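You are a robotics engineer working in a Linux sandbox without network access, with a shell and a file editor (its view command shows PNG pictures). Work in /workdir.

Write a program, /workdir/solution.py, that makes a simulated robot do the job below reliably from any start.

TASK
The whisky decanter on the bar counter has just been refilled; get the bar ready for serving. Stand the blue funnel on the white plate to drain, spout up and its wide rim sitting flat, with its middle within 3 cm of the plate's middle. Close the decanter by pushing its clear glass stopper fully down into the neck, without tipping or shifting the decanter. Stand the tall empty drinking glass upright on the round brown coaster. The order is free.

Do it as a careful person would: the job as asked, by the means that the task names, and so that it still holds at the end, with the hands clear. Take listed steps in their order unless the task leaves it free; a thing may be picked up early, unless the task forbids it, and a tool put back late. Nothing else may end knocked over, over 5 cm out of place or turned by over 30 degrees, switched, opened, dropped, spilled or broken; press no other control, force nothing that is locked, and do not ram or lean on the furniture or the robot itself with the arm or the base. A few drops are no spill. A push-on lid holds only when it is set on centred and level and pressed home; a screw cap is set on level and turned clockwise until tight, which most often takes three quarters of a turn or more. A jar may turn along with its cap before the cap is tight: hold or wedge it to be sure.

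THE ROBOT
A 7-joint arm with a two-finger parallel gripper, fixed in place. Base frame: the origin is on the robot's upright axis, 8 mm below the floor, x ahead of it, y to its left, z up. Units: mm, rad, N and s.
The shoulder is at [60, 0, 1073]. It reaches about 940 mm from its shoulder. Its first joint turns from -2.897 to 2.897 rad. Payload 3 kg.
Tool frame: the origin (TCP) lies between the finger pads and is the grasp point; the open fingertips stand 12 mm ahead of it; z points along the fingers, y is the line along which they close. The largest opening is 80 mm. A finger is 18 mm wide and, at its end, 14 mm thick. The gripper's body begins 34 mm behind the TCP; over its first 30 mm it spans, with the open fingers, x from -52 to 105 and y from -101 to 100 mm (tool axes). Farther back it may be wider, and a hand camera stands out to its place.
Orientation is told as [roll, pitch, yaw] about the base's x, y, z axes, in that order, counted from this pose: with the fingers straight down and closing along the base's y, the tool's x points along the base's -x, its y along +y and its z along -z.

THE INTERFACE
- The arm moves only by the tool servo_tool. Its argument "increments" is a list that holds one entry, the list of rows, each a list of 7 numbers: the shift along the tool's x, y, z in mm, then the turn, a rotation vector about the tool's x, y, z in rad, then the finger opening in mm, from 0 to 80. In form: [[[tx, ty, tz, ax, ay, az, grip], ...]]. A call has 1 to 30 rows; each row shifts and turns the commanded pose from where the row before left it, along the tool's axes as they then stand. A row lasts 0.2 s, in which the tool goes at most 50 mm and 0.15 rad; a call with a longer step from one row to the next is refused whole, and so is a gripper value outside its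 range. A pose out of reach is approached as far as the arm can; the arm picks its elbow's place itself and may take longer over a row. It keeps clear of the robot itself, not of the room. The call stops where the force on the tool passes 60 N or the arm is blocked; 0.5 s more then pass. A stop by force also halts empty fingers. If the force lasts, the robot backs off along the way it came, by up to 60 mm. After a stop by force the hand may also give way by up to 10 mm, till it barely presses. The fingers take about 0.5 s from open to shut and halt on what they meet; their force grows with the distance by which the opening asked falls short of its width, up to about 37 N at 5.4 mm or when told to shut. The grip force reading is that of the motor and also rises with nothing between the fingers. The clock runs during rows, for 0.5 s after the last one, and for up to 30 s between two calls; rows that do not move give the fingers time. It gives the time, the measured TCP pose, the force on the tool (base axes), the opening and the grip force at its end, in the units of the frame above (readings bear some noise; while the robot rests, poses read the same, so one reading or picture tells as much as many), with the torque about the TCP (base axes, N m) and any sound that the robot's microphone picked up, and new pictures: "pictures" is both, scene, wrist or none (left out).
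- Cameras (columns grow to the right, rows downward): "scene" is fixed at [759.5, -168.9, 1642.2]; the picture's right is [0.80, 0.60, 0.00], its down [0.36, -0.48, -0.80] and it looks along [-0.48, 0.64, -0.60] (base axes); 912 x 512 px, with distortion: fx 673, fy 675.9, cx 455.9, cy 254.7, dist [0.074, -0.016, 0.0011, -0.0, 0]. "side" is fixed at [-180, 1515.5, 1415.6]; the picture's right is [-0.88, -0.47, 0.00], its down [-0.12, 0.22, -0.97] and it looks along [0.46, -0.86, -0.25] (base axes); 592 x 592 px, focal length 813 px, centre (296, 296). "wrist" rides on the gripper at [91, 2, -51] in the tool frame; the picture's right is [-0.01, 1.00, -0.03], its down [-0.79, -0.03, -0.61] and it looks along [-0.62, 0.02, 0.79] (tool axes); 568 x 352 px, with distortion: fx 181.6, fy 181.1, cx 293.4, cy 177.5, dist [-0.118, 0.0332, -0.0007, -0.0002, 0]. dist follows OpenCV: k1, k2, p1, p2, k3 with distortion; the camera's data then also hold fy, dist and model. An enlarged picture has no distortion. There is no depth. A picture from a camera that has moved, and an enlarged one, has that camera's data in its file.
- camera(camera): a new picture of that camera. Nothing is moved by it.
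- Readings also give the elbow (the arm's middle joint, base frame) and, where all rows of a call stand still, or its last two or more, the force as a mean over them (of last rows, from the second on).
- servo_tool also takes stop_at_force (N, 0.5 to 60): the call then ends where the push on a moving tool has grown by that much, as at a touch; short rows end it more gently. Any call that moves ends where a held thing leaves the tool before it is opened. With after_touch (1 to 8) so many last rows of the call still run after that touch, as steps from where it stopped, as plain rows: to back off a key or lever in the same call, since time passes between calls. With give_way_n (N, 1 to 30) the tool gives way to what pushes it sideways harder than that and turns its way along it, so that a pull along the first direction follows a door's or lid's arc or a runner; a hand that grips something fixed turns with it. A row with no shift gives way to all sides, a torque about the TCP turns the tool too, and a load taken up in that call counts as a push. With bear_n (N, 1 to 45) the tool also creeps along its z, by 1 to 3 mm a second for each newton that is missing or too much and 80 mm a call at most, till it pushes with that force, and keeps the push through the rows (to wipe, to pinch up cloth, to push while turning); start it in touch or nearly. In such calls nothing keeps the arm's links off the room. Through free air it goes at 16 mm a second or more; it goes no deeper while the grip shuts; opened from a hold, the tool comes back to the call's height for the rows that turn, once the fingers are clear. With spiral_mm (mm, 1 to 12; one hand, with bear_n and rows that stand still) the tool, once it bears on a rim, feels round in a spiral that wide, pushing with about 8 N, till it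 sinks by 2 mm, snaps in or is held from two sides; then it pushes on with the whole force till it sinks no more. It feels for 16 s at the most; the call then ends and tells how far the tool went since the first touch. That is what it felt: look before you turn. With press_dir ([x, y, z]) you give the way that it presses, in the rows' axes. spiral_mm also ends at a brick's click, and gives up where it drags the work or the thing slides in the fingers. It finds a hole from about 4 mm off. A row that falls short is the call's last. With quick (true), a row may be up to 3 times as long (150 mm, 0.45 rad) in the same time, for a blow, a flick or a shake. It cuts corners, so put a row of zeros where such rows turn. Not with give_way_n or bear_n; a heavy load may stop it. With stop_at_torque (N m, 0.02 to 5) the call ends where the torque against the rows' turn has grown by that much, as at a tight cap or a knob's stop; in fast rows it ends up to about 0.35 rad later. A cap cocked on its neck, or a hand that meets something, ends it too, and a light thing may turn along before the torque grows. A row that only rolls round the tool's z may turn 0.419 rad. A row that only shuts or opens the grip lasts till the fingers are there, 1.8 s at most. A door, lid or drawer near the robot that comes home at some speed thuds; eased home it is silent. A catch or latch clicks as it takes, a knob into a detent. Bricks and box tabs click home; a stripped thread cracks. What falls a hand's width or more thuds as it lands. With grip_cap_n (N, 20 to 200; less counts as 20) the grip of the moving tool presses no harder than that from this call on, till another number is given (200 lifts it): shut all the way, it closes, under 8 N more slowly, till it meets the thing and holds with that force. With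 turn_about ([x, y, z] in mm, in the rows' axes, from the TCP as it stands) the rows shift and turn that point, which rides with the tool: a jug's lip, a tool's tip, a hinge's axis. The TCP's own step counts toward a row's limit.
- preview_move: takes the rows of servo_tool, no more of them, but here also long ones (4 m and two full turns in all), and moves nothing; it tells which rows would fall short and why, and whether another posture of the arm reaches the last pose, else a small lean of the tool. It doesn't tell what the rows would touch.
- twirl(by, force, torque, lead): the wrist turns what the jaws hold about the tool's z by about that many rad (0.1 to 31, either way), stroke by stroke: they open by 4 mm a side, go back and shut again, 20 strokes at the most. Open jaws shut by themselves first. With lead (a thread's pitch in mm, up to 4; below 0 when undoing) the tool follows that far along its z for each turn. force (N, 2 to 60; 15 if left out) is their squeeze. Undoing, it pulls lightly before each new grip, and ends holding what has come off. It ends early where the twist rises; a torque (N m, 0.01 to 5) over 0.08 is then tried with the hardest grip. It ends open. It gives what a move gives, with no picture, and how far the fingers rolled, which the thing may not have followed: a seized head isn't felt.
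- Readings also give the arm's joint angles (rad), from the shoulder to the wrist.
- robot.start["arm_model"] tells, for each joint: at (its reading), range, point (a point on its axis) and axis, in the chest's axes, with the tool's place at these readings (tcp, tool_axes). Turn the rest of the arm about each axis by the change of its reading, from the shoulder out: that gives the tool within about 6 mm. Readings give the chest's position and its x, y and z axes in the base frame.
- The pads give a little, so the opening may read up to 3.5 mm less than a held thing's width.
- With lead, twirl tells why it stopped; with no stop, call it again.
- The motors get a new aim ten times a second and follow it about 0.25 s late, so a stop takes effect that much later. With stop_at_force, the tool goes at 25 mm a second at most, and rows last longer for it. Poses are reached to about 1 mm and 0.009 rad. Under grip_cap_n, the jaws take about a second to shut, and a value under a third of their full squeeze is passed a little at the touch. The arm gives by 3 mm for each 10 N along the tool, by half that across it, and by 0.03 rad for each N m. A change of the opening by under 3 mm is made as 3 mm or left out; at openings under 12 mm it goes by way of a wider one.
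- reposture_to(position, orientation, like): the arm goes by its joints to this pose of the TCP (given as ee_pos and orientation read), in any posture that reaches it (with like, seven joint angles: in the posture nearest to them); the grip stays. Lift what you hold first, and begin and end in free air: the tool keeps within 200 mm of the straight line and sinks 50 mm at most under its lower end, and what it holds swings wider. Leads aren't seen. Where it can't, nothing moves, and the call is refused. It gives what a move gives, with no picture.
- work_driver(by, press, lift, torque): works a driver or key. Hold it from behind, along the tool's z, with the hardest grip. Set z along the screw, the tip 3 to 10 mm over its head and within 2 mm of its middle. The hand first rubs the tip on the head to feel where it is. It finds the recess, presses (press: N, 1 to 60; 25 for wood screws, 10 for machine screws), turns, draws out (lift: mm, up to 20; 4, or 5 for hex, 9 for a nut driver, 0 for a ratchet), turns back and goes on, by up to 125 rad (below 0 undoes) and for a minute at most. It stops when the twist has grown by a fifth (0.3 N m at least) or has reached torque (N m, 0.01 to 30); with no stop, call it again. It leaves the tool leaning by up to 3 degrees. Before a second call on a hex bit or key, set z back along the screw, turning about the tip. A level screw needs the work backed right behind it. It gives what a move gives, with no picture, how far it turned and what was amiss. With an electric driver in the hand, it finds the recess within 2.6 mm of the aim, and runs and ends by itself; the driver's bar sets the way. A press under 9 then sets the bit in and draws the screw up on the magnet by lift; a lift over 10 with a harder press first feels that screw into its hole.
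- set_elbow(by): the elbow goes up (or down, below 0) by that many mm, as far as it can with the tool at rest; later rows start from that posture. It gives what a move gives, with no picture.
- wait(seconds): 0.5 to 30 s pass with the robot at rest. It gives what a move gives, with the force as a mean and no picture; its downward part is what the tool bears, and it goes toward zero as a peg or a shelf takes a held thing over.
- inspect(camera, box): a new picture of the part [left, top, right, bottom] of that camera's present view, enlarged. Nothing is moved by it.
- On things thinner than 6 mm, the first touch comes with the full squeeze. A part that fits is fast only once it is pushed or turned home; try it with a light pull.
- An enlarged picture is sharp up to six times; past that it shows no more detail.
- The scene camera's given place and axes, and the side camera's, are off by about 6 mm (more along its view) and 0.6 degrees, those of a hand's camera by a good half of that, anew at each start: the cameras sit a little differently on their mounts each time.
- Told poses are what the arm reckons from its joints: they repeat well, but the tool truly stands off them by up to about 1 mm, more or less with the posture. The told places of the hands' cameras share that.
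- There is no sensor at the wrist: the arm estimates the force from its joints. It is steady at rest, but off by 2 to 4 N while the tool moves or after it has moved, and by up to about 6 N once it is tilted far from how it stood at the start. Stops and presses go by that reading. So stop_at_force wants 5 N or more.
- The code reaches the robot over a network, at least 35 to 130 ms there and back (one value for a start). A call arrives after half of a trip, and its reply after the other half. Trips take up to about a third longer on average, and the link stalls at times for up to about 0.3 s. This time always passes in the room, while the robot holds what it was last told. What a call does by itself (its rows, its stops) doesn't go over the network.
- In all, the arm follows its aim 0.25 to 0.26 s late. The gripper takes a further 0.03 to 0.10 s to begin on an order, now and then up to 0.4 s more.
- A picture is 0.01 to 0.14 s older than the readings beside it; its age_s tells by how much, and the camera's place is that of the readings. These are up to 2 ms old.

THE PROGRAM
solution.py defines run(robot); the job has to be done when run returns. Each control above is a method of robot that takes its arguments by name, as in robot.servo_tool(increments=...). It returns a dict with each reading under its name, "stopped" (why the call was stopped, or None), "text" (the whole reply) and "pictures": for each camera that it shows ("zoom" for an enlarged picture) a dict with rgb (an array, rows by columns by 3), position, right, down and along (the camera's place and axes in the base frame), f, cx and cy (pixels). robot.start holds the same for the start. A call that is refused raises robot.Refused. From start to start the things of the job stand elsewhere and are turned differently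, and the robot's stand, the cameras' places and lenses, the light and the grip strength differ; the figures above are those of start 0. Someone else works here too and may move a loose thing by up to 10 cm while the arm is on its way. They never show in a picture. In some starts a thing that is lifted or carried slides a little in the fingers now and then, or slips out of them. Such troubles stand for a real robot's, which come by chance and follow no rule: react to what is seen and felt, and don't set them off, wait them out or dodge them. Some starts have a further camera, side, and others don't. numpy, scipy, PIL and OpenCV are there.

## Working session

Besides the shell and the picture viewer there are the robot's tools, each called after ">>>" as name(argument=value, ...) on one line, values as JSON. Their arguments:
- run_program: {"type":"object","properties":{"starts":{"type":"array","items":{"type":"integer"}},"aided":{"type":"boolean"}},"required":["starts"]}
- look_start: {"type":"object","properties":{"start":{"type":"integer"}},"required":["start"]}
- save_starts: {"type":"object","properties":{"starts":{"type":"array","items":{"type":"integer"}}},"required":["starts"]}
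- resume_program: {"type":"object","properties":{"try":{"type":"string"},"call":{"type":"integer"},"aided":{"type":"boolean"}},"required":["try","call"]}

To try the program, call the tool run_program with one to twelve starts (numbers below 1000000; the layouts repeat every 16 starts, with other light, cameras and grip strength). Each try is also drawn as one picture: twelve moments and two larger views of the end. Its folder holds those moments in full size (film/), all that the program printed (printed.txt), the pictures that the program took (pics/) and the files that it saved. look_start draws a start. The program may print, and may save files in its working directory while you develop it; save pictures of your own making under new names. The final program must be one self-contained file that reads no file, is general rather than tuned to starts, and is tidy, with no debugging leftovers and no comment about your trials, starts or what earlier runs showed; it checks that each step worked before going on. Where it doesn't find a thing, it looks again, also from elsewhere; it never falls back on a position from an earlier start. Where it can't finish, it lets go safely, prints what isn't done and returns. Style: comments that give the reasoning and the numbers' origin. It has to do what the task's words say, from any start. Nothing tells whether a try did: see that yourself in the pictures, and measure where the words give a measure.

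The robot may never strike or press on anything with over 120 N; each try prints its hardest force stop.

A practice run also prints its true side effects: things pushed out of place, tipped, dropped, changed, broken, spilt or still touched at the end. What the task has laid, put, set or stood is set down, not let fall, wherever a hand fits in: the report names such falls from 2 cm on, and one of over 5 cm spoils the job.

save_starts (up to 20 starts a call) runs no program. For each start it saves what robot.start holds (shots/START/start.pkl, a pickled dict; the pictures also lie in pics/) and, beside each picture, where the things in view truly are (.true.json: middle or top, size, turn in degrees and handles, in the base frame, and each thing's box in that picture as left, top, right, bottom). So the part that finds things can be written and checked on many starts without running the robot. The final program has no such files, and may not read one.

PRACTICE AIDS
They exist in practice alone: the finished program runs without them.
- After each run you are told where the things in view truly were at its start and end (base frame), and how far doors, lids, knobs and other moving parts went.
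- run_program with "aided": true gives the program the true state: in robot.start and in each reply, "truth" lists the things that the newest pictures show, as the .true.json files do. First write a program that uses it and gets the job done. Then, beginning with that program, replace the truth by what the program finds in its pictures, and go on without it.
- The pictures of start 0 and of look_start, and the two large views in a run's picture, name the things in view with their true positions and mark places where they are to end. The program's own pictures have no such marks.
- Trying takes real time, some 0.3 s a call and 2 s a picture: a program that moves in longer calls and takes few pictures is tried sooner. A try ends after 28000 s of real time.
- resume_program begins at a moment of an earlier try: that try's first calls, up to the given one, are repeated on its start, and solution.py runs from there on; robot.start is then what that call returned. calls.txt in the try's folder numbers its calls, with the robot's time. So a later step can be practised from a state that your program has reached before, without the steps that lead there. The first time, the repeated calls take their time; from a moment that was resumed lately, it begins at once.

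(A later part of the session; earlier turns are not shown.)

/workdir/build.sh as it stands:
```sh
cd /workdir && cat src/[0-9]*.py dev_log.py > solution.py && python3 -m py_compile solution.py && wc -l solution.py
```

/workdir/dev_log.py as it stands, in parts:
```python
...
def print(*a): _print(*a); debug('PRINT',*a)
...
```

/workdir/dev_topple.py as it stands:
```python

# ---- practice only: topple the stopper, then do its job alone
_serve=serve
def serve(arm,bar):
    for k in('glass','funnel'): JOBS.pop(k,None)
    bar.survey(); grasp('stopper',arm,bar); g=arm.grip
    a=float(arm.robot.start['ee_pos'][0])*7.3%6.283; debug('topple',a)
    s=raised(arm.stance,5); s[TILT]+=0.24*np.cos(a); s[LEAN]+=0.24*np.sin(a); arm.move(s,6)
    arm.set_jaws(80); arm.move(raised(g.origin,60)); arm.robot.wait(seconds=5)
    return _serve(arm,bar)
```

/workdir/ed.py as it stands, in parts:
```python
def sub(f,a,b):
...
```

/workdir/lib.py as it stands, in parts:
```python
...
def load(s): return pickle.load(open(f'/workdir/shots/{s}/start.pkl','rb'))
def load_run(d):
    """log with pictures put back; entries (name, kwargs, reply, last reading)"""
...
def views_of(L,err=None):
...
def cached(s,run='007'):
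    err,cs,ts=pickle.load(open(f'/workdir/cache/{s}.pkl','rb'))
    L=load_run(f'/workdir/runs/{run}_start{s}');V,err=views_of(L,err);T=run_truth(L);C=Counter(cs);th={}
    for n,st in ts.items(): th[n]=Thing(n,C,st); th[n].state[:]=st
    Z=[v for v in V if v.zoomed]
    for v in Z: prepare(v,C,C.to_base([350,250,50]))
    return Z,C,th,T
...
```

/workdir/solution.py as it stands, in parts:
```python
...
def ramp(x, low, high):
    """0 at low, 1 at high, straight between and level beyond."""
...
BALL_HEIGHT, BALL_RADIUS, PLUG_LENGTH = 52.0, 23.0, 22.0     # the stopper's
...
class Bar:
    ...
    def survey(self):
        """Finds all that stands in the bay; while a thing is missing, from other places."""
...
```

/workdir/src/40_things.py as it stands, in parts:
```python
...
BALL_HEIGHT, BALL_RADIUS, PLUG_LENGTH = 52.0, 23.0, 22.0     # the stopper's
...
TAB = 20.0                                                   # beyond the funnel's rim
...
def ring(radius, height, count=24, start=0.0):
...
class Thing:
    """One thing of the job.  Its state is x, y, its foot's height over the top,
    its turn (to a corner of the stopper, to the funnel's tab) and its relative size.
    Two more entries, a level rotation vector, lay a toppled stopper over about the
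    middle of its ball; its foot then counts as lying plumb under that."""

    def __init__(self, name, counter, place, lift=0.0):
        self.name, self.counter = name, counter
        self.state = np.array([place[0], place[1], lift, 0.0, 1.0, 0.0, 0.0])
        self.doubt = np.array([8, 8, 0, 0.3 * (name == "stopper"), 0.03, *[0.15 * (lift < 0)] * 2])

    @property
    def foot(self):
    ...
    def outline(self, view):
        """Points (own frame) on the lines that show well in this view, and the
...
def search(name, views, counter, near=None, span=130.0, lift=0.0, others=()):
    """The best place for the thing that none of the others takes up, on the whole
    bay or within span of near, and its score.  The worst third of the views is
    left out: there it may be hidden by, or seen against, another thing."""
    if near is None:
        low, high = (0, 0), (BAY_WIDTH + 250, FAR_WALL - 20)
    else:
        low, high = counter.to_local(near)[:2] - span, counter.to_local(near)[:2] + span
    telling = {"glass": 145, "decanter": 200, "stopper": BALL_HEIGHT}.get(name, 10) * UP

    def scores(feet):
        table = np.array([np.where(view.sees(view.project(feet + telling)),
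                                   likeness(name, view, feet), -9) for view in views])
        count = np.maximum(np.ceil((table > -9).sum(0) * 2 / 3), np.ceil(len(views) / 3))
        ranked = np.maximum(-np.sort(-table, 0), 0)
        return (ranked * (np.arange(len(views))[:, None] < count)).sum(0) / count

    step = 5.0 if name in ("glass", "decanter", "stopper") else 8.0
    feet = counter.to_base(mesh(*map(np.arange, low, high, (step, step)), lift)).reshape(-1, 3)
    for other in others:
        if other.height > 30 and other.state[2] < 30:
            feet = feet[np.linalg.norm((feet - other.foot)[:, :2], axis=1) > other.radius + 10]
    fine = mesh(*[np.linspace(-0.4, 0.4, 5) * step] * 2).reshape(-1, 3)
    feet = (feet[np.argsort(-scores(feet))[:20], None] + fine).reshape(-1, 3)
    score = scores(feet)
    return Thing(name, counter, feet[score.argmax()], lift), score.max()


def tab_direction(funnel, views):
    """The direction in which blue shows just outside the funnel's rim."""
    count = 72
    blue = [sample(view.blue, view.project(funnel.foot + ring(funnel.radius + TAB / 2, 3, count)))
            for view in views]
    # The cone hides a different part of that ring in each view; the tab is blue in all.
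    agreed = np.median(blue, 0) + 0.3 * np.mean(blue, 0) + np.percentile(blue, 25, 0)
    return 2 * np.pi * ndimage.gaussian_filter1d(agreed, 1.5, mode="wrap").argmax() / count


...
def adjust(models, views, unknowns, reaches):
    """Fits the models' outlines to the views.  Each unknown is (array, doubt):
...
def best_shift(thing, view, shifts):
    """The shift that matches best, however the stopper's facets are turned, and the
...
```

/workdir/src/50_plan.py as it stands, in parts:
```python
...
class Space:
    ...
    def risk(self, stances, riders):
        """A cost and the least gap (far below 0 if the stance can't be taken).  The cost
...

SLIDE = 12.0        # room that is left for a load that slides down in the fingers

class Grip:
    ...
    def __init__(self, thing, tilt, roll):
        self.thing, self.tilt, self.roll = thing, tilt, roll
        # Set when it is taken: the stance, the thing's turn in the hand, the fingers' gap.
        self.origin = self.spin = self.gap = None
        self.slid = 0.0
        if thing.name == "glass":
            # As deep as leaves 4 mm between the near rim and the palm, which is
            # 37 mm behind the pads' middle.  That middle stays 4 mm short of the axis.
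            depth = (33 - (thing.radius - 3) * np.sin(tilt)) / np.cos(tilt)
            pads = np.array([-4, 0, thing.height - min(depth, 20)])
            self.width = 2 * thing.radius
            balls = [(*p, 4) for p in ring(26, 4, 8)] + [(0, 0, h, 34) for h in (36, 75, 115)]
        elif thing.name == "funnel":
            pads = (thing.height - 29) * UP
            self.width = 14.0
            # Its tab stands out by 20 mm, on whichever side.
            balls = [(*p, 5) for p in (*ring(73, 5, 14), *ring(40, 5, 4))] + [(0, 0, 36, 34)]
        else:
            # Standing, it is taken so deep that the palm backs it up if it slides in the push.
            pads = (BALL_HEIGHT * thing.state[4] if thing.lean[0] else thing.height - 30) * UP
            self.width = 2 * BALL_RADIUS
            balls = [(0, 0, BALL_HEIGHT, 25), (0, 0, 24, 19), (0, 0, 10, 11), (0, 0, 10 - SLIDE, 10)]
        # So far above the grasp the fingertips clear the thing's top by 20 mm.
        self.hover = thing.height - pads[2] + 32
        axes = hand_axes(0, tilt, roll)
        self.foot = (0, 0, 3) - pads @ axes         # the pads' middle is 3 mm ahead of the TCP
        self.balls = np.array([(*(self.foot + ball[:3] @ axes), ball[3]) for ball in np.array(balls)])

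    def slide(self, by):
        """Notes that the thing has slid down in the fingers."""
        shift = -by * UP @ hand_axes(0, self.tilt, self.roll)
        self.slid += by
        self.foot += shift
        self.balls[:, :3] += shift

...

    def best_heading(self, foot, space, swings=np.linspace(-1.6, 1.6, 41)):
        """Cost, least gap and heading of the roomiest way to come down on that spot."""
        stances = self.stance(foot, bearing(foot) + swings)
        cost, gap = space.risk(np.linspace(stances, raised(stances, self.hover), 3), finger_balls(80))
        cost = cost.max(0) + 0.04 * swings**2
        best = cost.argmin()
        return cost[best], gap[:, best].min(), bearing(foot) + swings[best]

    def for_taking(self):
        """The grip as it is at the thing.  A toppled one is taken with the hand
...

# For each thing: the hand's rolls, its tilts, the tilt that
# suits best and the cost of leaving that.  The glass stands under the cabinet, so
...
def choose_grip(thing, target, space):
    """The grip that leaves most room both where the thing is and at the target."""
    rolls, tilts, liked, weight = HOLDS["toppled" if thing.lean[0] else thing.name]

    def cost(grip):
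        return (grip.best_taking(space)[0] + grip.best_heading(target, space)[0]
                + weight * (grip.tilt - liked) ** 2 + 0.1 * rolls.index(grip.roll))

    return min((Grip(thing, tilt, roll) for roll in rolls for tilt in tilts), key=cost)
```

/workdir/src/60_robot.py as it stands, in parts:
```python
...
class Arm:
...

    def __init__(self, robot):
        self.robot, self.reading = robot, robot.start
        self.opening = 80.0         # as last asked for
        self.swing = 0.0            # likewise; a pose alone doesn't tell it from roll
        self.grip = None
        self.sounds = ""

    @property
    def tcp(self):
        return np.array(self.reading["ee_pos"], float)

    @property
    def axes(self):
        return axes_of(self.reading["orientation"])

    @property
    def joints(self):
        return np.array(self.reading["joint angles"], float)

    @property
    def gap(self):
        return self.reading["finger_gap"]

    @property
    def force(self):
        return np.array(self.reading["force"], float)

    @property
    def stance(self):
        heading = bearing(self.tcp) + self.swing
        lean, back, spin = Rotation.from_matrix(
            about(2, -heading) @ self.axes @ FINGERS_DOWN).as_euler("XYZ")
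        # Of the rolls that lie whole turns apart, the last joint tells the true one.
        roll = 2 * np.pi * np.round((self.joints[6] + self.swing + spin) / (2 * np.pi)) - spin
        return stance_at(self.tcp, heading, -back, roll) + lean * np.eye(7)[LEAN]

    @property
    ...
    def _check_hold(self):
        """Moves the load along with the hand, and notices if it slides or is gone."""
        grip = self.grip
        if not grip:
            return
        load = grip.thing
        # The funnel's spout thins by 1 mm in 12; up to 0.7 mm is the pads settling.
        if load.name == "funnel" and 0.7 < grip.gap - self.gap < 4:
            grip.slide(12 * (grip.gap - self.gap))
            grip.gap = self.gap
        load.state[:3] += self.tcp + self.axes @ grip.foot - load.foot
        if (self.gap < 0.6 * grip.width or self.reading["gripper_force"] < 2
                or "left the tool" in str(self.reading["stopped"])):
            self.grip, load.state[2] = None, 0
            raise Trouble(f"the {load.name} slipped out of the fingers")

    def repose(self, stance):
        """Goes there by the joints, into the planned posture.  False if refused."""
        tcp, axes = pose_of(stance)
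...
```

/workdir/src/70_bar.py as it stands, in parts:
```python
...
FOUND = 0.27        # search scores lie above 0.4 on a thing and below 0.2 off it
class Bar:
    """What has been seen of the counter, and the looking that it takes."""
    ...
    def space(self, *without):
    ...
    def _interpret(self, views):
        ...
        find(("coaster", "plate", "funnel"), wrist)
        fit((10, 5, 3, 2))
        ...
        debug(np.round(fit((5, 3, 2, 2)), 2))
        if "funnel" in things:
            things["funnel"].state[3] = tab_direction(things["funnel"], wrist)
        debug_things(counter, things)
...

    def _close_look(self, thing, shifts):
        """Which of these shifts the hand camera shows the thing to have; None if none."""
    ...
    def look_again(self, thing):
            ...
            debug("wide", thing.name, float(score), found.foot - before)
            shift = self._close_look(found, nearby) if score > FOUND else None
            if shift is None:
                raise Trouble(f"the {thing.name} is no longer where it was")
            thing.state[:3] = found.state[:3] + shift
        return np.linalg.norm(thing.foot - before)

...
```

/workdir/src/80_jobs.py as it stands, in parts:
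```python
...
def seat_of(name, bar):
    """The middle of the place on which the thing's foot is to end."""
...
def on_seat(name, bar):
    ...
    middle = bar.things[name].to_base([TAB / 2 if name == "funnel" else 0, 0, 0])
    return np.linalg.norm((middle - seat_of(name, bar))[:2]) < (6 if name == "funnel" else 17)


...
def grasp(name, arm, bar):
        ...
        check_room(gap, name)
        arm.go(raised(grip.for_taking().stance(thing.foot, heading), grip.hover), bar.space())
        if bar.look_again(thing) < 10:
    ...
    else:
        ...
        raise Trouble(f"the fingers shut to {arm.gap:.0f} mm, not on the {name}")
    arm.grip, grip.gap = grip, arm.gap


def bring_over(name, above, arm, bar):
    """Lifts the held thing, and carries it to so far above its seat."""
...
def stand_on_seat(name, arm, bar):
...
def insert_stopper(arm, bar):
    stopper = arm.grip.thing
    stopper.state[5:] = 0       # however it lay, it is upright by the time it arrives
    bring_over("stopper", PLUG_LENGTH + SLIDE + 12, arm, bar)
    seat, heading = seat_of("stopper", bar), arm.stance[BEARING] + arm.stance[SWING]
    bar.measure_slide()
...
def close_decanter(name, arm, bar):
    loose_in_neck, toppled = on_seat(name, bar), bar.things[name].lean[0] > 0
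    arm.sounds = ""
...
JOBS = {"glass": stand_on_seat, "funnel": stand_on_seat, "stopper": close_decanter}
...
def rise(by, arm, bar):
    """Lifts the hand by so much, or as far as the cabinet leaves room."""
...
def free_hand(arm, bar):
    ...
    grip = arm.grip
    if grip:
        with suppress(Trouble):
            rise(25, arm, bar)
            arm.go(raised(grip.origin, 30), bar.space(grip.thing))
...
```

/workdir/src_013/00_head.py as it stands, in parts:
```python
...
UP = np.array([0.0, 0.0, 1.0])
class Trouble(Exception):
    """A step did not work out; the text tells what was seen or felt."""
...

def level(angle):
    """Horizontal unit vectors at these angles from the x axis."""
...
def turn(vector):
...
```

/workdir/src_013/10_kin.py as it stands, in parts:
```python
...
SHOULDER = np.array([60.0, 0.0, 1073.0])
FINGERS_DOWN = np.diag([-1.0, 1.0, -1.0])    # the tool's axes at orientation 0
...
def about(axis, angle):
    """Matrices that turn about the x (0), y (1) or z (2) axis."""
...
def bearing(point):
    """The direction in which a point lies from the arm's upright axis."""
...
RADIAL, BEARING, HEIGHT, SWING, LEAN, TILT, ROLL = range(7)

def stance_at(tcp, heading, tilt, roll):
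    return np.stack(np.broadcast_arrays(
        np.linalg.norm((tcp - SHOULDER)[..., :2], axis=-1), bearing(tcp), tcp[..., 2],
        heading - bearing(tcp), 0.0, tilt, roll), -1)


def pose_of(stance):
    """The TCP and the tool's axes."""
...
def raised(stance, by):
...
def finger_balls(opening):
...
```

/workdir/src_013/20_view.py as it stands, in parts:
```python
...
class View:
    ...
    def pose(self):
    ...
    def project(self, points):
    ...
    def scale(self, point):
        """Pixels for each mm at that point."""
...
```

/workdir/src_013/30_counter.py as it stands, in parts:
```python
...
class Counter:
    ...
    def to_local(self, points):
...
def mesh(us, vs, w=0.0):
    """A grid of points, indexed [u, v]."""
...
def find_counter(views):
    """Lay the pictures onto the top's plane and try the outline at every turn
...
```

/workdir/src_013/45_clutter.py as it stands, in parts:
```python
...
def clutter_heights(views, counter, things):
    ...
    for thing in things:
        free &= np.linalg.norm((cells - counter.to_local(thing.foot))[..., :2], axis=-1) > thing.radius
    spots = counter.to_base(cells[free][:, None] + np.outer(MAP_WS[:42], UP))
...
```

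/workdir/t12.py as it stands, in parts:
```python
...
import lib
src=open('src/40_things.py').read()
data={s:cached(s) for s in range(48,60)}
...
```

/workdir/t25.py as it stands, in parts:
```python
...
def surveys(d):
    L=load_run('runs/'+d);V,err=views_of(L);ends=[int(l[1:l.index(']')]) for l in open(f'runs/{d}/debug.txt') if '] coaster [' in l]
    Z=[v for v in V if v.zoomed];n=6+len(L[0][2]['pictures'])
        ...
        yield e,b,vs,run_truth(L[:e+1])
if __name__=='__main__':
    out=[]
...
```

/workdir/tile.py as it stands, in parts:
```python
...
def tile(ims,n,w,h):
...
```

```bash
cd /workdir && cp -r src src_016 && python3 - <<'E'
from ed import sub
sub('10_kin.py','''def stance_at(tcp, heading, tilt, roll):
    return np.stack(np.broadcast_arrays(
        np.linalg.norm((tcp - SHOULDER)[..., :2], axis=-1), bearing(tcp), tcp[..., 2],
        heading - bearing(tcp), 0.0, tilt, roll), -1)
''','''def stance_at(tcp, heading, tilt, roll, lean=0.0):
    return np.stack(np.broadcast_arrays(
        apart(tcp, SHOULDER), bearing(tcp), tcp[..., 2], heading - bearing(tcp), lean, tilt, roll), -1)


def stance_of(tcp, axes, heading, rough_roll):
    """The stance for a pose.  Of the rolls that lie whole turns apart, it has the nearest."""
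    lean, back, spin = Rotation.from_matrix(about(2, -heading) @ axes @ FINGERS_DOWN).as_euler("XYZ").T
    return stance_at(tcp, heading, -back, 2 * np.pi * np.round((rough_roll + spin) / (2 * np.pi)) - spin, lean)
''')
sub('00_head.py','''def level(angle):''','''def apart(a, b):
    """The horizontal distance between points."""
    return np.linalg.norm((a - b)[..., :2], axis=-1)


def level(angle):''')
sub('60_robot.py','''        heading = bearing(self.tcp) + self.swing
        lean, back, spin = Rotation.from_matrix(
            about(2, -heading) @ self.axes @ FINGERS_DOWN).as_euler("XYZ")
        # Of the rolls that lie whole turns apart, the last joint tells the true one.
        roll = 2 * np.pi * np.round((self.joints[6] + self.swing + spin) / (2 * np.pi)) - spin
        return stance_at(self.tcp, heading, -back, roll) + lean * np.eye(7)[LEAN]
''','''        return stance_of(self.tcp, self.axes, bearing(self.tcp) + self.swing, self.joints[6] + self.swing)
''')
sub('40_things.py','''feet[np.linalg.norm((feet - other.foot)[:, :2], axis=1) > other.radius + 10]''','''feet[apart(feet, other.foot) > other.radius + 10]''')
sub('45_clutter.py','''np.linalg.norm((cells - counter.to_local(thing.foot))[..., :2], axis=-1) > thing.radius''','''apart(cells, counter.to_local(thing.foot)) > thing.radius''')
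sub('80_jobs.py','''np.linalg.norm((middle - seat_of(name, bar))[:2]) <''','''apart(middle, seat_of(name, bar)) <''')
sub('40_things.py','''    Two more entries, a level rotation vector, lay a toppled stopper over about the
    middle of its ball; its foot then counts as lying plumb under that."""''','''    Two more entries, a level rotation vector, lean it about the point of its axis at
    BALL_HEIGHT; its foot then counts as lying plumb under that point."""''')
sub('40_things.py','''    @property
    def lean(self):
        """How far it leans, and toward where."""
        return np.hypot(*self.state[5:]), np.arctan2(-self.state[5], self.state[6])

    @property
    def axes(self):
        return turn([*self.state[5:], 0]) @ about(2, self.state[3])

    def to_base(self, local):
        return self.foot + self.state[4] * (BALL_HEIGHT * UP + (local - BALL_HEIGHT * UP) @ self.axes.T)
''','''    @property
    def pivot(self):
        return self.foot + self.state[4] * BALL_HEIGHT * UP

    @property
    def lean(self):
        return np.array([*self.state[5:], 0])

    @property
    def toppled(self):
        return np.linalg.norm(self.lean) > 0.8

    @property
    def axes(self):
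        return turn(self.lean) @ about(2, self.state[3])

    def to_base(self, local):
        return self.pivot + self.state[4] * (local - BALL_HEIGHT * UP) @ self.axes.T
''')
sub('50_plan.py','if thing.lean[0] else thing.height','if thing.toppled else thing.height')
sub('50_plan.py','"toppled" if thing.lean[0] else','"toppled" if thing.toppled else')
s=open('src/50_plan.py').read()
a=s.index('    def best_heading');b=s.index('# For each thing: the hand')
s=s[:a]+'''    def taking(self, heading):
        """The stance at the thing itself.  The hand leans along with it, so that
        both come upright together."""
        tcp, axes = pose_of(self.stance(self.thing.foot, heading))
        pivot, tipped = self.thing.pivot, turn(self.thing.lean)
        return stance_of(pivot + (tcp - pivot) @ tipped.T, tipped @ axes, heading, self.roll)

    def best_taking(self, space):
        """Cost, least gap and heading of the roomiest way to come down on the thing."""
        headings = bearing(self.thing.foot) + SWINGS
        if self.thing.toppled:          # the fingers have to close across it
            headings = np.arctan2(-self.thing.lean[0], self.thing.lean[1]) + np.pi * np.arange(-2, 3)
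        return self._roomiest(self.taking(headings), space)

    def best_placing(self, foot, space):
        """Likewise, for setting it down with its foot there."""
        return self._roomiest(self.stance(foot, bearing(foot) + SWINGS), space)

    def _roomiest(self, stances, space):
        cost, gap = space.risk(np.linspace(stances, raised(stances, self.hover), 3), finger_balls(80))
        cost = cost.max(0) + 0.04 * stances[:, SWING] ** 2
        best = cost.argmin()
        return cost[best], gap[:, best].min(), stances[best, BEARING] + stances[best, SWING]


'''+s[b:]
s=s.replace('''SLIDE = 12.0 ''','''SWINGS = np.linspace(-1.6, 1.6, 41)      # the hand's turns that are tried at a thing
SLIDE = 12.0 ''').replace('grip.best_heading(target','grip.best_placing(target')
open('src/50_plan.py','w').write(s)
s=open('src/80_jobs.py').read()
s=s.replace('grip.for_taking().stance(thing.foot, heading)','grip.taking(heading)').replace('grip.best_heading(','grip.best_placing(')
s=s.replace('bar.things[name].lean[0] > 0','bar.things[name].toppled')
s=s.replace('''    stopper.state[5:] = 0       # however it lay, it is upright by the time it arrives
''','')
s=s.replace('''    arm.grip, grip.gap = grip, arm.gap
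''','''    arm.grip, grip.gap = grip, arm.gap
    thing.state[5:] = 0         # however it leant, it is upright by the time it arrives
''')
open('src/80_jobs.py','w').write(s)
sub('70_bar.py','''        if "funnel" in things:
            things["funnel"].state[3]''','''        for thing in things.values():
            if may_lean(thing, things.values()):
                adjust([thing], wrist, [(thing.state, (20, 20, 10, 0, 0.03, 0.2, 0.2))], (20, 14, 10, 5, 3, 2))
                debug("lean", thing.name, thing.state[2], *thing.state[4:])
        if "funnel" in things:
            things["funnel"].state[3]''')
sub('70_bar.py','''            shift = self._close_look(found, nearby) if score > FOUND else None
            if shift is None:
                raise Trouble(f"the {thing.name} is no longer where it was")
            thing.state[:3] = found.state[:3] + shift
''','''            found.state[3:] = thing.state[3:]
            shift = self._close_look(found, nearby) if score > FOUND else None
            if shift is None:
                raise Trouble(f"the {thing.name} is no longer where it was")
            thing.state[:3] = found.state[:3] + shift
''')
sub('40_things.py','''def tab_direction(''','''def may_lean(thing, others):
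    """Whether it stands, as after a slip, across the edge of the plate or the coaster."""
    return thing.name in ("funnel", "glass") and any(
        TAB < apart(thing.foot, flat.foot) < thing.radius + flat.radius + TAB + 5
        for flat in others if flat.name in ("plate", "coaster"))


def tab_direction(''')
sub('40_things.py','''view.project(funnel.foot + ring(funnel.radius + TAB / 2, 3, count)))''','''view.project(funnel.to_base(ring(57 + TAB / 2, 3, count))))''')
E
cat > t29.py <<'E'
"""re-interpret all surveys of a run offline"""
from lib import *
def debug(*a):
    if a and isinstance(a[0],str) and a[0]=='lean': print('  ',a[:2],np.array(a[2:]))
def debug_things(*a):pass
def surveys(d):
    L=load_run('/workdir/runs/'+d);V,err=views_of(L)
    ends=[int(l[1:l.index(']')]) for l in open(f'/workdir/runs/{d}/debug.txt') if '] coaster [' in l]
    b=Bar.__new__(Bar);b.counter=find_counter([v for v in V if not v.zoomed and v.camera!='side'][:4])[0];b.things={};b.calibrated=False
    for e in ends:
        Z=[v for v in V if v.zoomed and v.call<=e][-9:];b._interpret(Z);b.calibrated=True;yield e,b,Z,V,L
def draw(v,t,z=1):
    im=v.rgb[...,::-1].copy();im=cv2.resize(im,None,fx=z,fy=z,interpolation=cv2.INTER_CUBIC);P=(v.project(t.to_base(t.outline(v)[0]))+.5)*z-.5
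    for p in P[::2]: cv2.circle(im,p.round().astype(int),1,(0,255,0),-1)
    c=((v.project(t.to_base([0,0,t.height/2]))+.5)*z).astype(int);r=int(110*z*v.scale(t.foot));im=cv2.copyMakeBorder(im,r,r,r,r,0)
    return im[max(c[1],0):c[1]+2*r,max(c[0],0):c[0]+2*r]
if __name__=='__main__':
  for e,b,Z,V,L in surveys(sys.argv[1]):
    t=b.things[sys.argv[2]];print(e,t.state)
    if e==int(sys.argv[3]):
        nx=[v for v in V if v.call>e][0];print(best_shift(t,nx,mesh(*[np.arange(-10, 10.1, 0.5)] * 2).reshape(-1, 3)))
        cv2.imwrite('v/a.png',tile([draw(v,t,3) for v in Z[::2]]+[draw(nx,t)],3,300,300))
E
python3 t29.py 016_start101 funnel 75
```

```text
Traceback (most recent call last):
  File "/workdir/t29.py", line 18, in <module>
    for e,b,Z,V,L in surveys(sys.argv[1]):
                     ~~~~~~~^^^^^^^^^^^^^
  File "/workdir/t29.py", line 11, in surveys
    Z=[v for v in V if v.zoomed and v.call<=e][-9:];b._interpret(Z);b.calibrated=True;yield e,b,Z,V,L
                                                    ~~~~~~~~~~~~^^^
  File "/workdir/src/70_bar.py", line 115, in _interpret
    find(("coaster", "plate", "funnel"), wrist)
    ~~~~^^^^^^^^^^^^^^^^^^^^^^^^^^^^^^^^^^^^^^^
  File "/workdir/src/70_bar.py", line 105, in find
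    debug(name, counter.to_local(thing.foot).round(), *[float(s) for t, s in finds])
    ^^^^^
NameError: name 'debug' is not defined
```

```bash
cd /workdir && sed -i 's/^def surveys(d):/import lib;lib.debug=debug;lib.debug_things=debug_things\ndef surveys(d):/' t29.py && python3 t29.py 016_start101 funnel 75
```

```text
26 [437.8  330.34   0.     3.05   1.     0.     0.  ]
   ('lean', 'funnel') [10.63  1.    0.05  0.2 ]
75 [359.1  395.73  10.63   3.49   1.     0.05   0.2 ]
(array([ 0. , -0.5,  0. ]), np.float64(0.8068627962817047))
   ('lean', 'funnel') [10.68  1.    0.05  0.2 ]
106 [359.05 395.86  10.68   3.4    1.     0.05   0.2 ]
   ('lean', 'funnel') [10.59  1.    0.05  0.2 ]
163 [358.87 395.65  10.59   3.4    1.     0.05   0.2 ]
203 [414.55 409.47   0.     3.67   1.     0.     0.  ]
```

View /workdir/v/a.png

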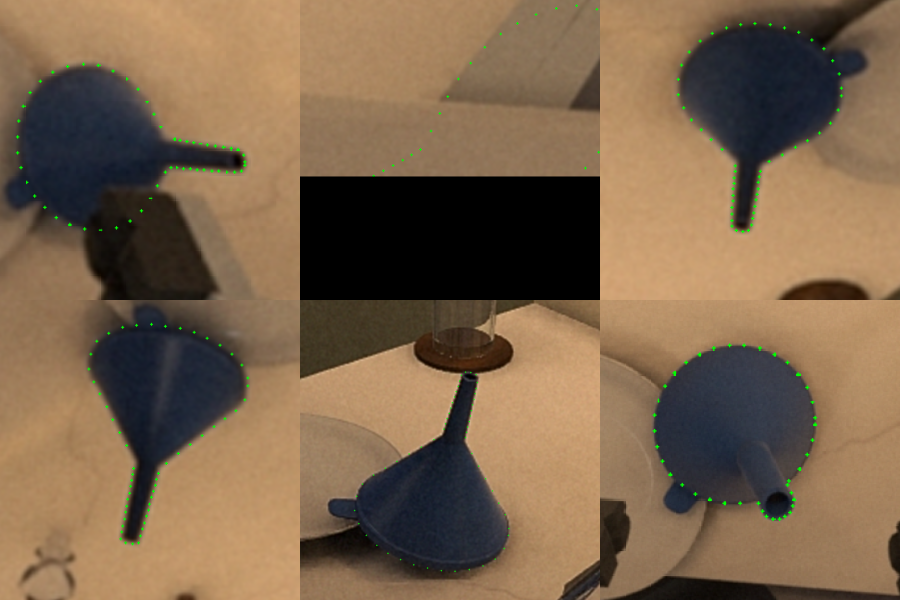

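```bash
cd /workdir && python3 - <<'E'
from ed import sub
sub('60_robot.py','''        if load.name == "funnel" and 0.7 < grip.gap - self.gap < 4:
            grip.slide(12 * (grip.gap - self.gap))
''','''        sliding = load.name == "funnel" and 0.7 < grip.gap - self.gap < 4
        if sliding:
            grip.slide(12 * (grip.gap - self.gap))
''')
sub('60_robot.py','''            raise Trouble(f"the {load.name} slipped out of the fingers")
''','''            raise Trouble(f"the {load.name} slipped out of the fingers")
        if sliding and grip.failing:
            raise Trouble("the funnel has slid to the tip of its spout")
''')
sub('50_plan.py','''    def slide(self, by):''','''    @property
    def failing(self):
        """The thing is leaving the pads, and hangs too low for anything to be under it."""
        return self.slid > 22 and self.thing.state[2] < 30

    def slide(self, by):''')
sub('80_jobs.py','''    if grip:
        with suppress(Trouble):
            rise(25''','''    if grip and not grip.failing:
        with suppress(Trouble):
            rise(25''')
sub('80_jobs.py','''    bring_over("stopper", PLUG_LENGTH + SLIDE + 12, arm, bar)
''','''    # From a hand that lies flat the camera sees the mouth only edge on, unless it comes in higher.
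    bring_over("stopper", PLUG_LENGTH + SLIDE + 12 + 70 * ramp(arm.grip.tilt, 0.6, 1.3), arm, bar)
''')
E
cat > dev_edge.py <<'E'

# ---- practice only: first leave glass and funnel across the edges
_serve=serve
def serve(arm,bar):
    global seat_of
    JOBS.pop('stopper',None)
    r=np.random.default_rng(int(arm.robot.start['ee_pos'][0]*10)); true=seat_of
    bar.survey()
    for name,lo,hi in(('glass',40,74),('funnel',25,160)):
        d=r.uniform(lo,hi); a=np.arctan2(*(bar.things[name].foot-true(name,bar))[1::-1])+r.uniform(-1,1)*(3 if name=='glass' else 0.7)
        debug('MISPLACE',name,d,a)
        seat_of=lambda n,b: true(n,b)+d*level(a)
        stand_on_seat(name,arm,bar)
    seat_of=true
    return _serve(arm,bar)
E
sh build.sh; cat dev_edge.py >> solution.py
```

```text
1638 solution.py
```

>>> run_program(starts=[48,49,50,51,52,53], aided=true)

```text
start 48: the program ran to its end; ended at 232 s after 139 calls; force stops 0; side effects: none; picture: runs/017_start48/film.png
truly, at the start (base frame, mm): funnel middle [325.0, 342.0, 985.0], turned -136.0 degrees; side plate middle [244.0, 553.0, 932.0], turned 112.0 degrees; crystal decanter middle [447.0, 209.0, 1026.0], turned -73.0 degrees; highball glass middle [479.0, 551.0, 995.0], turned -47.0 degrees; coaster middle [576.0, 670.0, 926.0], turned 151.0 degrees; whisky tumbler middle [418.0, 679.0, 1460.0], turned -40.0 degrees
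truly, at the end (base frame, mm): funnel middle [243.0, 556.0, 991.0], turned -102.0 degrees; side plate middle [244.0, 554.0, 932.0], turned 112.0 degrees; crystal decanter middle [447.0, 209.0, 1026.0], turned -73.0 degrees; highball glass middle [575.0, 671.0, 1002.0], turned -68.0 degrees; coaster middle [576.0, 670.0, 926.0], turned 151.0 degrees
truly, parts that move: left bar cabinet drawer slides from 0 (shut) to 408 (open) mm: 0 at the start, 0 to 0 on the way, 0 at the end
The bar is ready.

start 49: the program crashed; ended at 7 s after 5 calls; force stops 0; side effects: none; picture: runs/017_start49/film.png
truly, at the start (base frame, mm): funnel middle [386.0, 506.0, 968.0], turned 76.0 degrees; side plate middle [130.0, 543.0, 915.0], turned -27.0 degrees; crystal decanter middle [541.0, 448.0, 1009.0], turned 42.0 degrees; highball glass middle [272.0, 745.0, 978.0], turned 170.0 degrees; coaster middle [114.0, 755.0, 909.0], turned -28.0 degrees
truly, at the end (base frame, mm): funnel middle [386.0, 506.0, 968.0], turned 76.0 degrees; side plate middle [130.0, 543.0, 915.0], turned -27.0 degrees; crystal decanter middle [541.0, 448.0, 1009.0], turned 42.0 degrees; highball glass middle [272.0, 745.0, 978.0], turned 170.0 degrees; coaster middle [114.0, 755.0, 909.0], turned -28.0 degrees
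Traceback (most recent call last):
  File "solution.py", line 1636, in run
    try: _run(_L)
         ~~~~^^^^
  File "solution.py", line 1595, in run
    left = serve(arm, Bar(arm, Eyes(robot, arm)))
  File "solution.py", line 1645, in serve
    r=np.random.default_rng(int(arm.robot.start['ee_pos'][0]*10)); true=seat_of
  File "numpy/random/_generator.pyx", line 5082, in numpy.random._generator.default_rng
  File "numpy/random/_pcg64.pyx", line 123, in numpy.random._pcg64.PCG64.__init__
  File "numpy/random/bit_generator.pyx", line 535, in numpy.random.bit_generator.BitGenerator.__init__
  File "numpy/random/bit_generator.pyx", line 315, in numpy.random.bit_generator.SeedSequence.__init__
  File "numpy/random/bit_generator.pyx", line 389, in numpy.random.bit_generator.SeedSequence.get_assembled_entropy
  File "numpy/random/bit_generator.pyx", line 140, in numpy.random.bit_generator._coerce_to_uint32_array
  File "numpy/random/bit_generator.pyx", line 70, in numpy.random.bit_generator._int_to_uint32_array
ValueError: expected non-negative integer

start 50: the program ran to its end; ended at 223 s after 126 calls; force stops 0; side effects: none; picture: runs/017_start50/film.png
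truly, at the start (base frame, mm): funnel middle [332.0, 454.0, 974.0], turned 65.0 degrees; side plate middle [204.0, 612.0, 922.0], turned -49.0 degrees; crystal decanter middle [443.0, 275.0, 1015.0], turned 89.0 degrees; highball glass middle [468.0, 569.0, 984.0], turned -58.0 degrees; coaster middle [391.0, 689.0, 915.0], turned -94.0 degrees
truly, at the end (base frame, mm): funnel middle [206.0, 614.0, 980.0], turned 97.0 degrees; side plate middle [204.0, 612.0, 922.0], turned -50.0 degrees; crystal decanter middle [443.0, 275.0, 1015.0], turned 89.0 degrees; highball glass middle [392.0, 688.0, 991.0], turned 31.0 degrees; coaster middle [391.0, 689.0, 915.0], turned -94.0 degrees
truly, parts that move: left bar cabinet drawer slides from 0 (shut) to 408 (open) mm: 0 at the start, 0 to 0 on the way, 0 at the end
The bar is ready.

start 51: the program ran to its end; ended at 328 s after 199 calls; force stops 0; side effects: tall glass broken; picture: runs/017_start51/film.png
truly, at the start (base frame, mm): funnel middle [410.0, 299.0, 976.0], turned -24.0 degrees; side plate middle [237.0, 559.0, 923.0], turned 32.0 degrees; crystal decanter middle [498.0, 171.0, 1017.0], turned -140.0 degrees; highball glass middle [487.0, 546.0, 986.0], turned 135.0 degrees; coaster middle [344.0, 742.0, 917.0], turned -161.0 degrees
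truly, at the end (base frame, mm): funnel middle [241.0, 556.0, 982.0], turned 28.0 degrees; side plate middle [241.0, 555.0, 923.0], turned 35.0 degrees; crystal decanter middle [498.0, 171.0, 1017.0], turned -140.0 degrees; highball glass middle [73881.0, -79084.0, -59946.0], turned 152.0 degrees; coaster middle [344.0, 742.0, 917.0], turned -161.0 degrees
truly, parts that move: left bar cabinet drawer slides from 0 (shut) to 408 (open) mm: 0 at the start, 0 to 0 on the way, 0 at the end
Not found: glass
Not found: glass
Not done: the glass is not in its place at the coaster.

start 52: the program ran to its end; ended at 654 s after 428 calls; force stops 0; side effects: tall glass tipped; picture: runs/017_start52/film.png
truly, at the start (base frame, mm): funnel middle [342.0, 499.0, 973.0], turned -25.0 degrees; side plate middle [173.0, 657.0, 921.0], turned -24.0 degrees; crystal decanter middle [450.0, 246.0, 1014.0], turned -34.0 degrees; highball glass middle [447.0, 611.0, 983.0], turned -48.0 degrees; coaster middle [314.0, 882.0, 914.0], turned -92.0 degrees; decanter stopper middle [517.0, 439.0, 949.0], turned -44.0 degrees; drink can middle [667.0, 333.0, 972.0], turned -141.0 degrees
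truly, at the end (base frame, mm): funnel middle [172.0, 659.0, 979.0], turned 1.0 degrees; side plate middle [173.0, 658.0, 921.0], turned -26.0 degrees; crystal decanter middle [450.0, 246.0, 1014.0], turned -34.0 degrees; highball glass middle [437.0, 785.0, 941.0], turned 13.0 degrees; coaster middle [314.0, 882.0, 914.0], turned -92.0 degrees; decanter stopper middle [517.0, 439.0, 949.0], turned -44.0 degrees; drink can middle [667.0, 333.0, 972.0], turned -141.0 degrees
truly, parts that move: left bar cabinet drawer slides from 0 (shut) to 408 (open) mm: 0 at the start, 0 to 0 on the way, 0 at the end
Not found: glass
Not found: glass
Looking again, because the glass is no longer where it was.
Looking again, because the glass is no longer where it was.
Looking again, because the glass is no longer where it was.
Not found: glass
Not done: the glass is not in its place at the coaster.

start 53: the program ran to its end; ended at 59 s after 36 calls; force stops 0; side effects: the hand isn't clear of tall glass; picture: runs/017_start53/film.png
truly, at the start (base frame, mm): funnel middle [429.0, 331.0, 981.0], turned 174.0 degrees; side plate middle [227.0, 430.0, 928.0], turned 41.0 degrees; crystal decanter middle [501.0, 148.0, 1022.0], turned -23.0 degrees; highball glass middle [496.0, 490.0, 991.0], turned 166.0 degrees; coaster middle [326.0, 725.0, 922.0], turned 79.0 degrees; whisky tumbler middle [602.0, 454.0, 1455.0], turned -36.0 degrees; whisky tumbler middle [511.0, 528.0, 1455.0], turned -45.0 degrees; decanter stopper middle [603.0, 324.0, 956.0], turned -39.0 degrees; whisky tumbler middle [422.0, 601.0, 1455.0], turned -30.0 degrees
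truly, at the end (base frame, mm): funnel middle [429.0, 331.0, 981.0], turned 174.0 degrees; side plate middle [227.0, 430.0, 928.0], turned 41.0 degrees; crystal decanter middle [501.0, 148.0, 1022.0], turned -23.0 degrees; highball glass middle [476.0, 542.0, 991.0], turned 170.0 degrees; coaster middle [326.0, 725.0, 922.0], turned 79.0 degrees; wine cork middle [691.0, 459.0, 940.0], turned -39.0 degrees; decanter stopper middle [603.0, 324.0, 956.0], turned -39.0 degrees; left bar cabinet drawer middle [440.0, 421.0, 777.0], slid to 0.0 (shut 0.0, open 408.0); whisky tumbler middle [422.0, 601.0, 1455.0], turned -30.0 degrees; whisky tumbler middle [511.0, 528.0, 1455.0], turned -45.0 degrees; whisky tumbler middle [602.0, 454.0, 1455.0], turned -36.0 degrees
truly, parts that move: left bar cabinet drawer slides from 0 (shut) to 408 (open) mm: 0 at the start, 0 to 0 on the way, 0 at the end
Giving up, because the glass slipped out of the fingers.
Not done: the glass is not in its place at the coaster.
Not done: the funnel is not in its place at the plate.
Not done: the stopper is not in its place at the decanter.
```

```bash
cd /workdir && sh build.sh; cat > ev.py <<'E'
import sys,glob,pickle,re,numpy as np
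N={'glass':'highball glass','funnel':'funnel','stopper':'decanter stopper'}
for d in sorted(glob.glob(f'runs/{sys.argv[1]}*')):
    L=pickle.load(open(d+'/log.pkl','rb'));print('==',d[5:]);k=0
    for l in open(d+'/debug.txt'):
        m=re.search('(?:head|lean) (glass|funnel|stopper)',l)
        if m: nm=N[m[1]]
        if re.search(sys.argv[2],l) and k<int(sys.argv[3]):
            k+=1;i=int(l[1:l.index(']')]);T=[t for n,kw,r in L[:i+1] for t in r.get('truth') or [] if t['name']==nm][-1];s=str([int(x) for x in T['centre']])+' t%s'%T['tilt']
            print(re.sub(r'\s+',' ',l)[:90].replace('PRINT Looking again, because','!!'),'|',nm[-6:],s)
E
python3 ev.py 017 'touch|lean|PRINT Loo' 9
```

```text
1638 solution.py
== 017_start48
[39] touch [ 0.2 -0.2 0.4] 63.70  |  glass [506, 680, 1002] t0
[62] touch [ 5.3 10. 2. ] 16.30  | funnel [336, 435, 992] t1
[86] lean funnel 10.10 1.01 0.17 0.13  | funnel [332, 432, 995] t12
[86] lean glass 1.32 1.01 -0.06 -0.14  |  glass [499, 689, 998] t8
[99] touch [-0.5 0.2 -0.7] 64.60  |  glass [575, 670, 1002] t1
[116] touch [ 2.4 10.9 1.8] 16.30  | funnel [243, 556, 991] t0
== 017_start49
== 017_start50
[37] touch [ 0.5 2. -0.2] 63.00  |  glass [346, 654, 991] t1
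[53] touch [-2. -8.5 6.6] 16.50  | funnel [219, 493, 986] t1
[75] lean funnel 11.56 1.01 0.24 0.01  | funnel [212, 491, 988] t14
[75] lean glass 2.83 1.01 0.14 -0.16  |  glass [336, 646, 988] t12
[89] touch [-0. -0.7 -1. ] 63.40  |  glass [392, 688, 992] t1
[104] touch [ 2.1 -8.2 1.3] 16.50  | funnel [206, 614, 980] t0
== 017_start51
[40] touch [-0.7 -0.3 -0.3] 64.00  |  glass [300, 767, 993] t0
[60] touch [-8.1 -2.6 10.1] 16.60  | funnel [274, 546, 991] t4
[84] lean funnel 12.01 1.01 0.03 -0.11  | funnel [273, 548, 989] t6
[102] lean funnel 11.39 1.01 0.03 -0.11  | funnel [273, 548, 989] t6
[124] lean funnel 12.11 1.01 0.03 -0.11  | funnel [273, 548, 989] t6
[136] touch [-8.8 -3.4 1.6] 16.30  | funnel [241, 557, 982] t0
== 017_start52
[39] touch [-0.5 0.4 0.2] 62.40  |  glass [285, 847, 990] t0
[55] touch [-10.1 3.2 3.9] 16.80  | funnel [243, 529, 982] t1
[78] lean funnel 11.28 1.01 0.20 0.08  | funnel [234, 527, 983] t13
[96] lean funnel 11.54 1.01 0.20 0.08  | funnel [234, 527, 983] t13
[118] lean funnel 11.31 1.01 0.21 0.08  | funnel [234, 527, 983] t13
[131] touch [-9.5 0.1 4.5] 15.50  | funnel [171, 653, 979] t0
[207] touch [-10.6 1.3 -0.3] 16.80  | funnel [172, 659, 979] t0
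[256] !! the glass is no longer where it was.  |  glass [437, 785, 941] t89
[308] !! the glass is no longer where it was.  |  glass [437, 785, 941] t89
== 017_start53
```

```bash
cd /workdir && sed -i "s/int(arm.robot.start\['ee_pos'\]\[0\]\*10)/abs(int(arm.robot.start['ee_pos'][0]*10))/" dev_edge.py && sh build.sh; cat dev_topple.py >> solution.py
```

```text
1638 solution.py
```

>>> run_program(starts=[76,80,83,84,86,89], aided=true)

```text
start 76: the program ran to its end; ended at 284 s after 147 calls; force stops 0; side effects: none; picture: runs/018_start76/film.png
truly, at the start (base frame, mm): funnel middle [514.0, 135.0, 985.0], turned 114.0 degrees; side plate middle [588.0, 384.0, 933.0], turned -146.0 degrees; crystal decanter middle [533.0, -53.0, 1027.0], turned 65.0 degrees; highball glass middle [740.0, 183.0, 996.0], turned 86.0 degrees; coaster middle [864.0, 290.0, 926.0], turned -170.0 degrees
truly, at the end (base frame, mm): funnel middle [514.0, 135.0, 985.0], turned 114.0 degrees; side plate middle [588.0, 384.0, 933.0], turned -146.0 degrees; crystal decanter middle [533.0, -52.0, 1027.0], turned 65.0 degrees; highball glass middle [740.0, 183.0, 996.0], turned 86.0 degrees; coaster middle [864.0, 290.0, 926.0], turned -170.0 degrees; decanter stopper middle [533.0, -52.0, 1146.0], turned 29.0 degrees
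truly, parts that move: left bar cabinet drawer slides from 0 (shut) to 408 (open) mm: 0 at the start, 0 to 0 on the way, 0 at the end; middle bar cabinet drawer slides from 0 (shut) to 334 (open) mm: 60.3 at the start, 60.3 to 60.3 on the way, 60.3 at the end
Looking again, because the stopper is no longer where it was.
The bar is ready.

start 80: the program ran to its end; ended at 227 s after 120 calls; force stops 0; side effects: none; picture: runs/018_start80/film.png
truly, at the start (base frame, mm): funnel middle [325.0, 342.0, 985.0], turned -136.0 degrees; side plate middle [244.0, 553.0, 932.0], turned 112.0 degrees; crystal decanter middle [447.0, 209.0, 1026.0], turned -73.0 degrees; highball glass middle [479.0, 551.0, 995.0], turned -47.0 degrees; coaster middle [576.0, 670.0, 926.0], turned 151.0 degrees; whisky tumbler middle [491.0, 591.0, 1460.0], turned -55.0 degrees; whisky tumbler middle [418.0, 679.0, 1460.0], turned -40.0 degrees; decanter stopper middle [509.0, 356.0, 960.0], turned -11.0 degrees
truly, at the end (base frame, mm): funnel middle [325.0, 342.0, 985.0], turned -136.0 degrees; side plate middle [244.0, 553.0, 932.0], turned 112.0 degrees; crystal decanter middle [447.0, 209.0, 1026.0], turned -73.0 degrees; highball glass middle [479.0, 551.0, 995.0], turned -47.0 degrees; coaster middle [576.0, 670.0, 926.0], turned 151.0 degrees; decanter stopper middle [447.0, 209.0, 1145.0], turned -104.0 degrees
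truly, parts that move: left bar cabinet drawer slides from 0 (shut) to 408 (open) mm: 0 at the start, 0 to 0 on the way, 0 at the end; middle bar cabinet drawer slides from 0 (shut) to 334 (open) mm: 0 at the start, 0 to 0 on the way, 0 at the end
The bar is ready.

start 83: the program ran to its end; ended at 375 s after 216 calls; force stops 0; side effects: decanter/cap tipped; picture: runs/018_start83/film.png
truly, at the start (base frame, mm): funnel middle [410.0, 299.0, 976.0], turned -24.0 degrees; side plate middle [237.0, 559.0, 923.0], turned 32.0 degrees; crystal decanter middle [498.0, 171.0, 1017.0], turned -140.0 degrees; highball glass middle [487.0, 546.0, 986.0], turned 135.0 degrees; coaster middle [344.0, 742.0, 917.0], turned -161.0 degrees
truly, at the end (base frame, mm): funnel middle [409.0, 299.0, 976.0], turned -24.0 degrees; side plate middle [237.0, 559.0, 923.0], turned 32.0 degrees; crystal decanter middle [498.0, 171.0, 1017.0], turned -140.0 degrees; highball glass middle [487.0, 546.0, 986.0], turned 135.0 degrees; coaster middle [344.0, 742.0, 917.0], turned -161.0 degrees; decanter stopper middle [541.0, 250.0, 946.0], turned 1.0 degrees
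truly, parts that move: left bar cabinet drawer slides from 0 (shut) to 408 (open) mm: 0 at the start, 0 to 0 on the way, 0 at the end
Looking again, because the decanter is no longer where it was.
Looking again, because the stopper is no longer where it was.
Looking again, because the stopper is no longer where it was.
Looking again, because the stopper is no longer where it was.
Not done: the stopper is not in its place at the decanter.

start 84: the program ran to its end; ended at 270 s after 154 calls; force stops 0; side effects: decanter/cap tipped; picture: runs/018_start84/film.png
truly, at the start (base frame, mm): funnel middle [342.0, 499.0, 973.0], turned -25.0 degrees; side plate middle [173.0, 657.0, 921.0], turned -24.0 degrees; crystal decanter middle [450.0, 246.0, 1014.0], turned -34.0 degrees; highball glass middle [447.0, 611.0, 983.0], turned -48.0 degrees; coaster middle [314.0, 882.0, 914.0], turned -92.0 degrees
truly, at the end (base frame, mm): funnel middle [342.0, 499.0, 973.0], turned -25.0 degrees; side plate middle [173.0, 657.0, 921.0], turned -24.0 degrees; crystal decanter middle [450.0, 246.0, 1014.0], turned -34.0 degrees; highball glass middle [447.0, 611.0, 983.0], turned -48.0 degrees; coaster middle [314.0, 882.0, 914.0], turned -92.0 degrees; drink can middle [667.0, 333.0, 972.0], turned -141.0 degrees
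truly, parts that move: left bar cabinet drawer slides from 0 (shut) to 408 (open) mm: 0 at the start, 0 to 0 on the way, 0 at the end
Looking again, because there is no room for the hand at the stopper.
Looking again, because there is no room for the hand at the stopper.
Looking again, because there is no room for the hand at the stopper.
Looking again, because there is no room for the hand at the stopper.
Not done: the stopper is not in its place at the decanter.

start 86: the program ran to its end; ended at 260 s after 156 calls; force stops 0; side effects: decanter/cap tipped; picture: runs/018_start86/film.png
truly, at the start (base frame, mm): funnel middle [328.0, 432.0, 984.0], turned -141.0 degrees; side plate middle [179.0, 664.0, 932.0], turned 85.0 degrees; crystal decanter middle [430.0, 268.0, 1026.0], turned -130.0 degrees; highball glass middle [417.0, 555.0, 995.0], turned -64.0 degrees; coaster middle [346.0, 884.0, 925.0], turned -28.0 degrees; whisky tumbler middle [509.0, 568.0, 1459.0], turned -43.0 degrees; whisky tumbler middle [427.0, 652.0, 1459.0], turned -51.0 degrees; decanter stopper middle [495.0, 438.0, 960.0], turned -46.0 degrees
truly, at the end (base frame, mm): funnel middle [328.0, 432.0, 984.0], turned -141.0 degrees; side plate middle [179.0, 664.0, 932.0], turned 85.0 degrees; crystal decanter middle [430.0, 268.0, 1026.0], turned -130.0 degrees; highball glass middle [414.0, 558.0, 995.0], turned -62.0 degrees; coaster middle [346.0, 884.0, 925.0], turned -28.0 degrees; whisky tumbler middle [509.0, 568.0, 1459.0], turned -43.0 degrees
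truly, parts that move: middle bar cabinet drawer slides from 0 (shut) to 334 (open) mm: 0 at the start, 0 to 0 on the way, 0 at the end; left bar cabinet drawer slides from 0 (shut) to 408 (open) mm: 0 at the start, 0 to 0 on the way, 0 at the end
Looking again, because there is no room for the hand at the stopper.
Looking again, because there is no room for the hand at the stopper.
Looking again, because there is no room for the hand at the stopper.
Looking again, because there is no room for the hand at the stopper.
Not done: the stopper is not in its place at the decanter.

start 89: the program ran to its end; ended at 40 s after 28 calls; force stops 0; side effects: none; picture: runs/018_start89/film.png
truly, at the start (base frame, mm): funnel middle [501.0, 87.0, 971.0], turned -162.0 degrees; side plate middle [457.0, 367.0, 919.0], turned 137.0 degrees; crystal decanter middle [635.0, -28.0, 1012.0], turned -170.0 degrees; highball glass middle [698.0, 228.0, 981.0], turned -176.0 degrees; coaster middle [657.0, 557.0, 912.0], turned 17.0 degrees; whisky tumbler middle [574.0, 456.0, 1446.0], turned -60.0 degrees; whisky tumbler middle [644.0, 363.0, 1446.0], turned -42.0 degrees
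truly, at the end (base frame, mm): funnel middle [501.0, 87.0, 971.0], turned -162.0 degrees; side plate middle [457.0, 367.0, 919.0], turned 137.0 degrees; crystal decanter middle [635.0, -28.0, 1012.0], turned -170.0 degrees; highball glass middle [698.0, 228.0, 981.0], turned -176.0 degrees; coaster middle [657.0, 557.0, 912.0], turned 17.0 degrees; whisky tumbler middle [574.0, 456.0, 1446.0], turned -60.0 degrees; whisky tumbler middle [644.0, 363.0, 1446.0], turned -42.0 degrees; whisky tumbler middle [715.0, 273.0, 1446.0], turned -57.0 degrees
Giving up, because there is no clear way for the arm.
Not done: the glass is not in its place at the coaster.
Not done: the funnel is not in its place at the plate.
Not done: the stopper is not in its place at the decanter.
```

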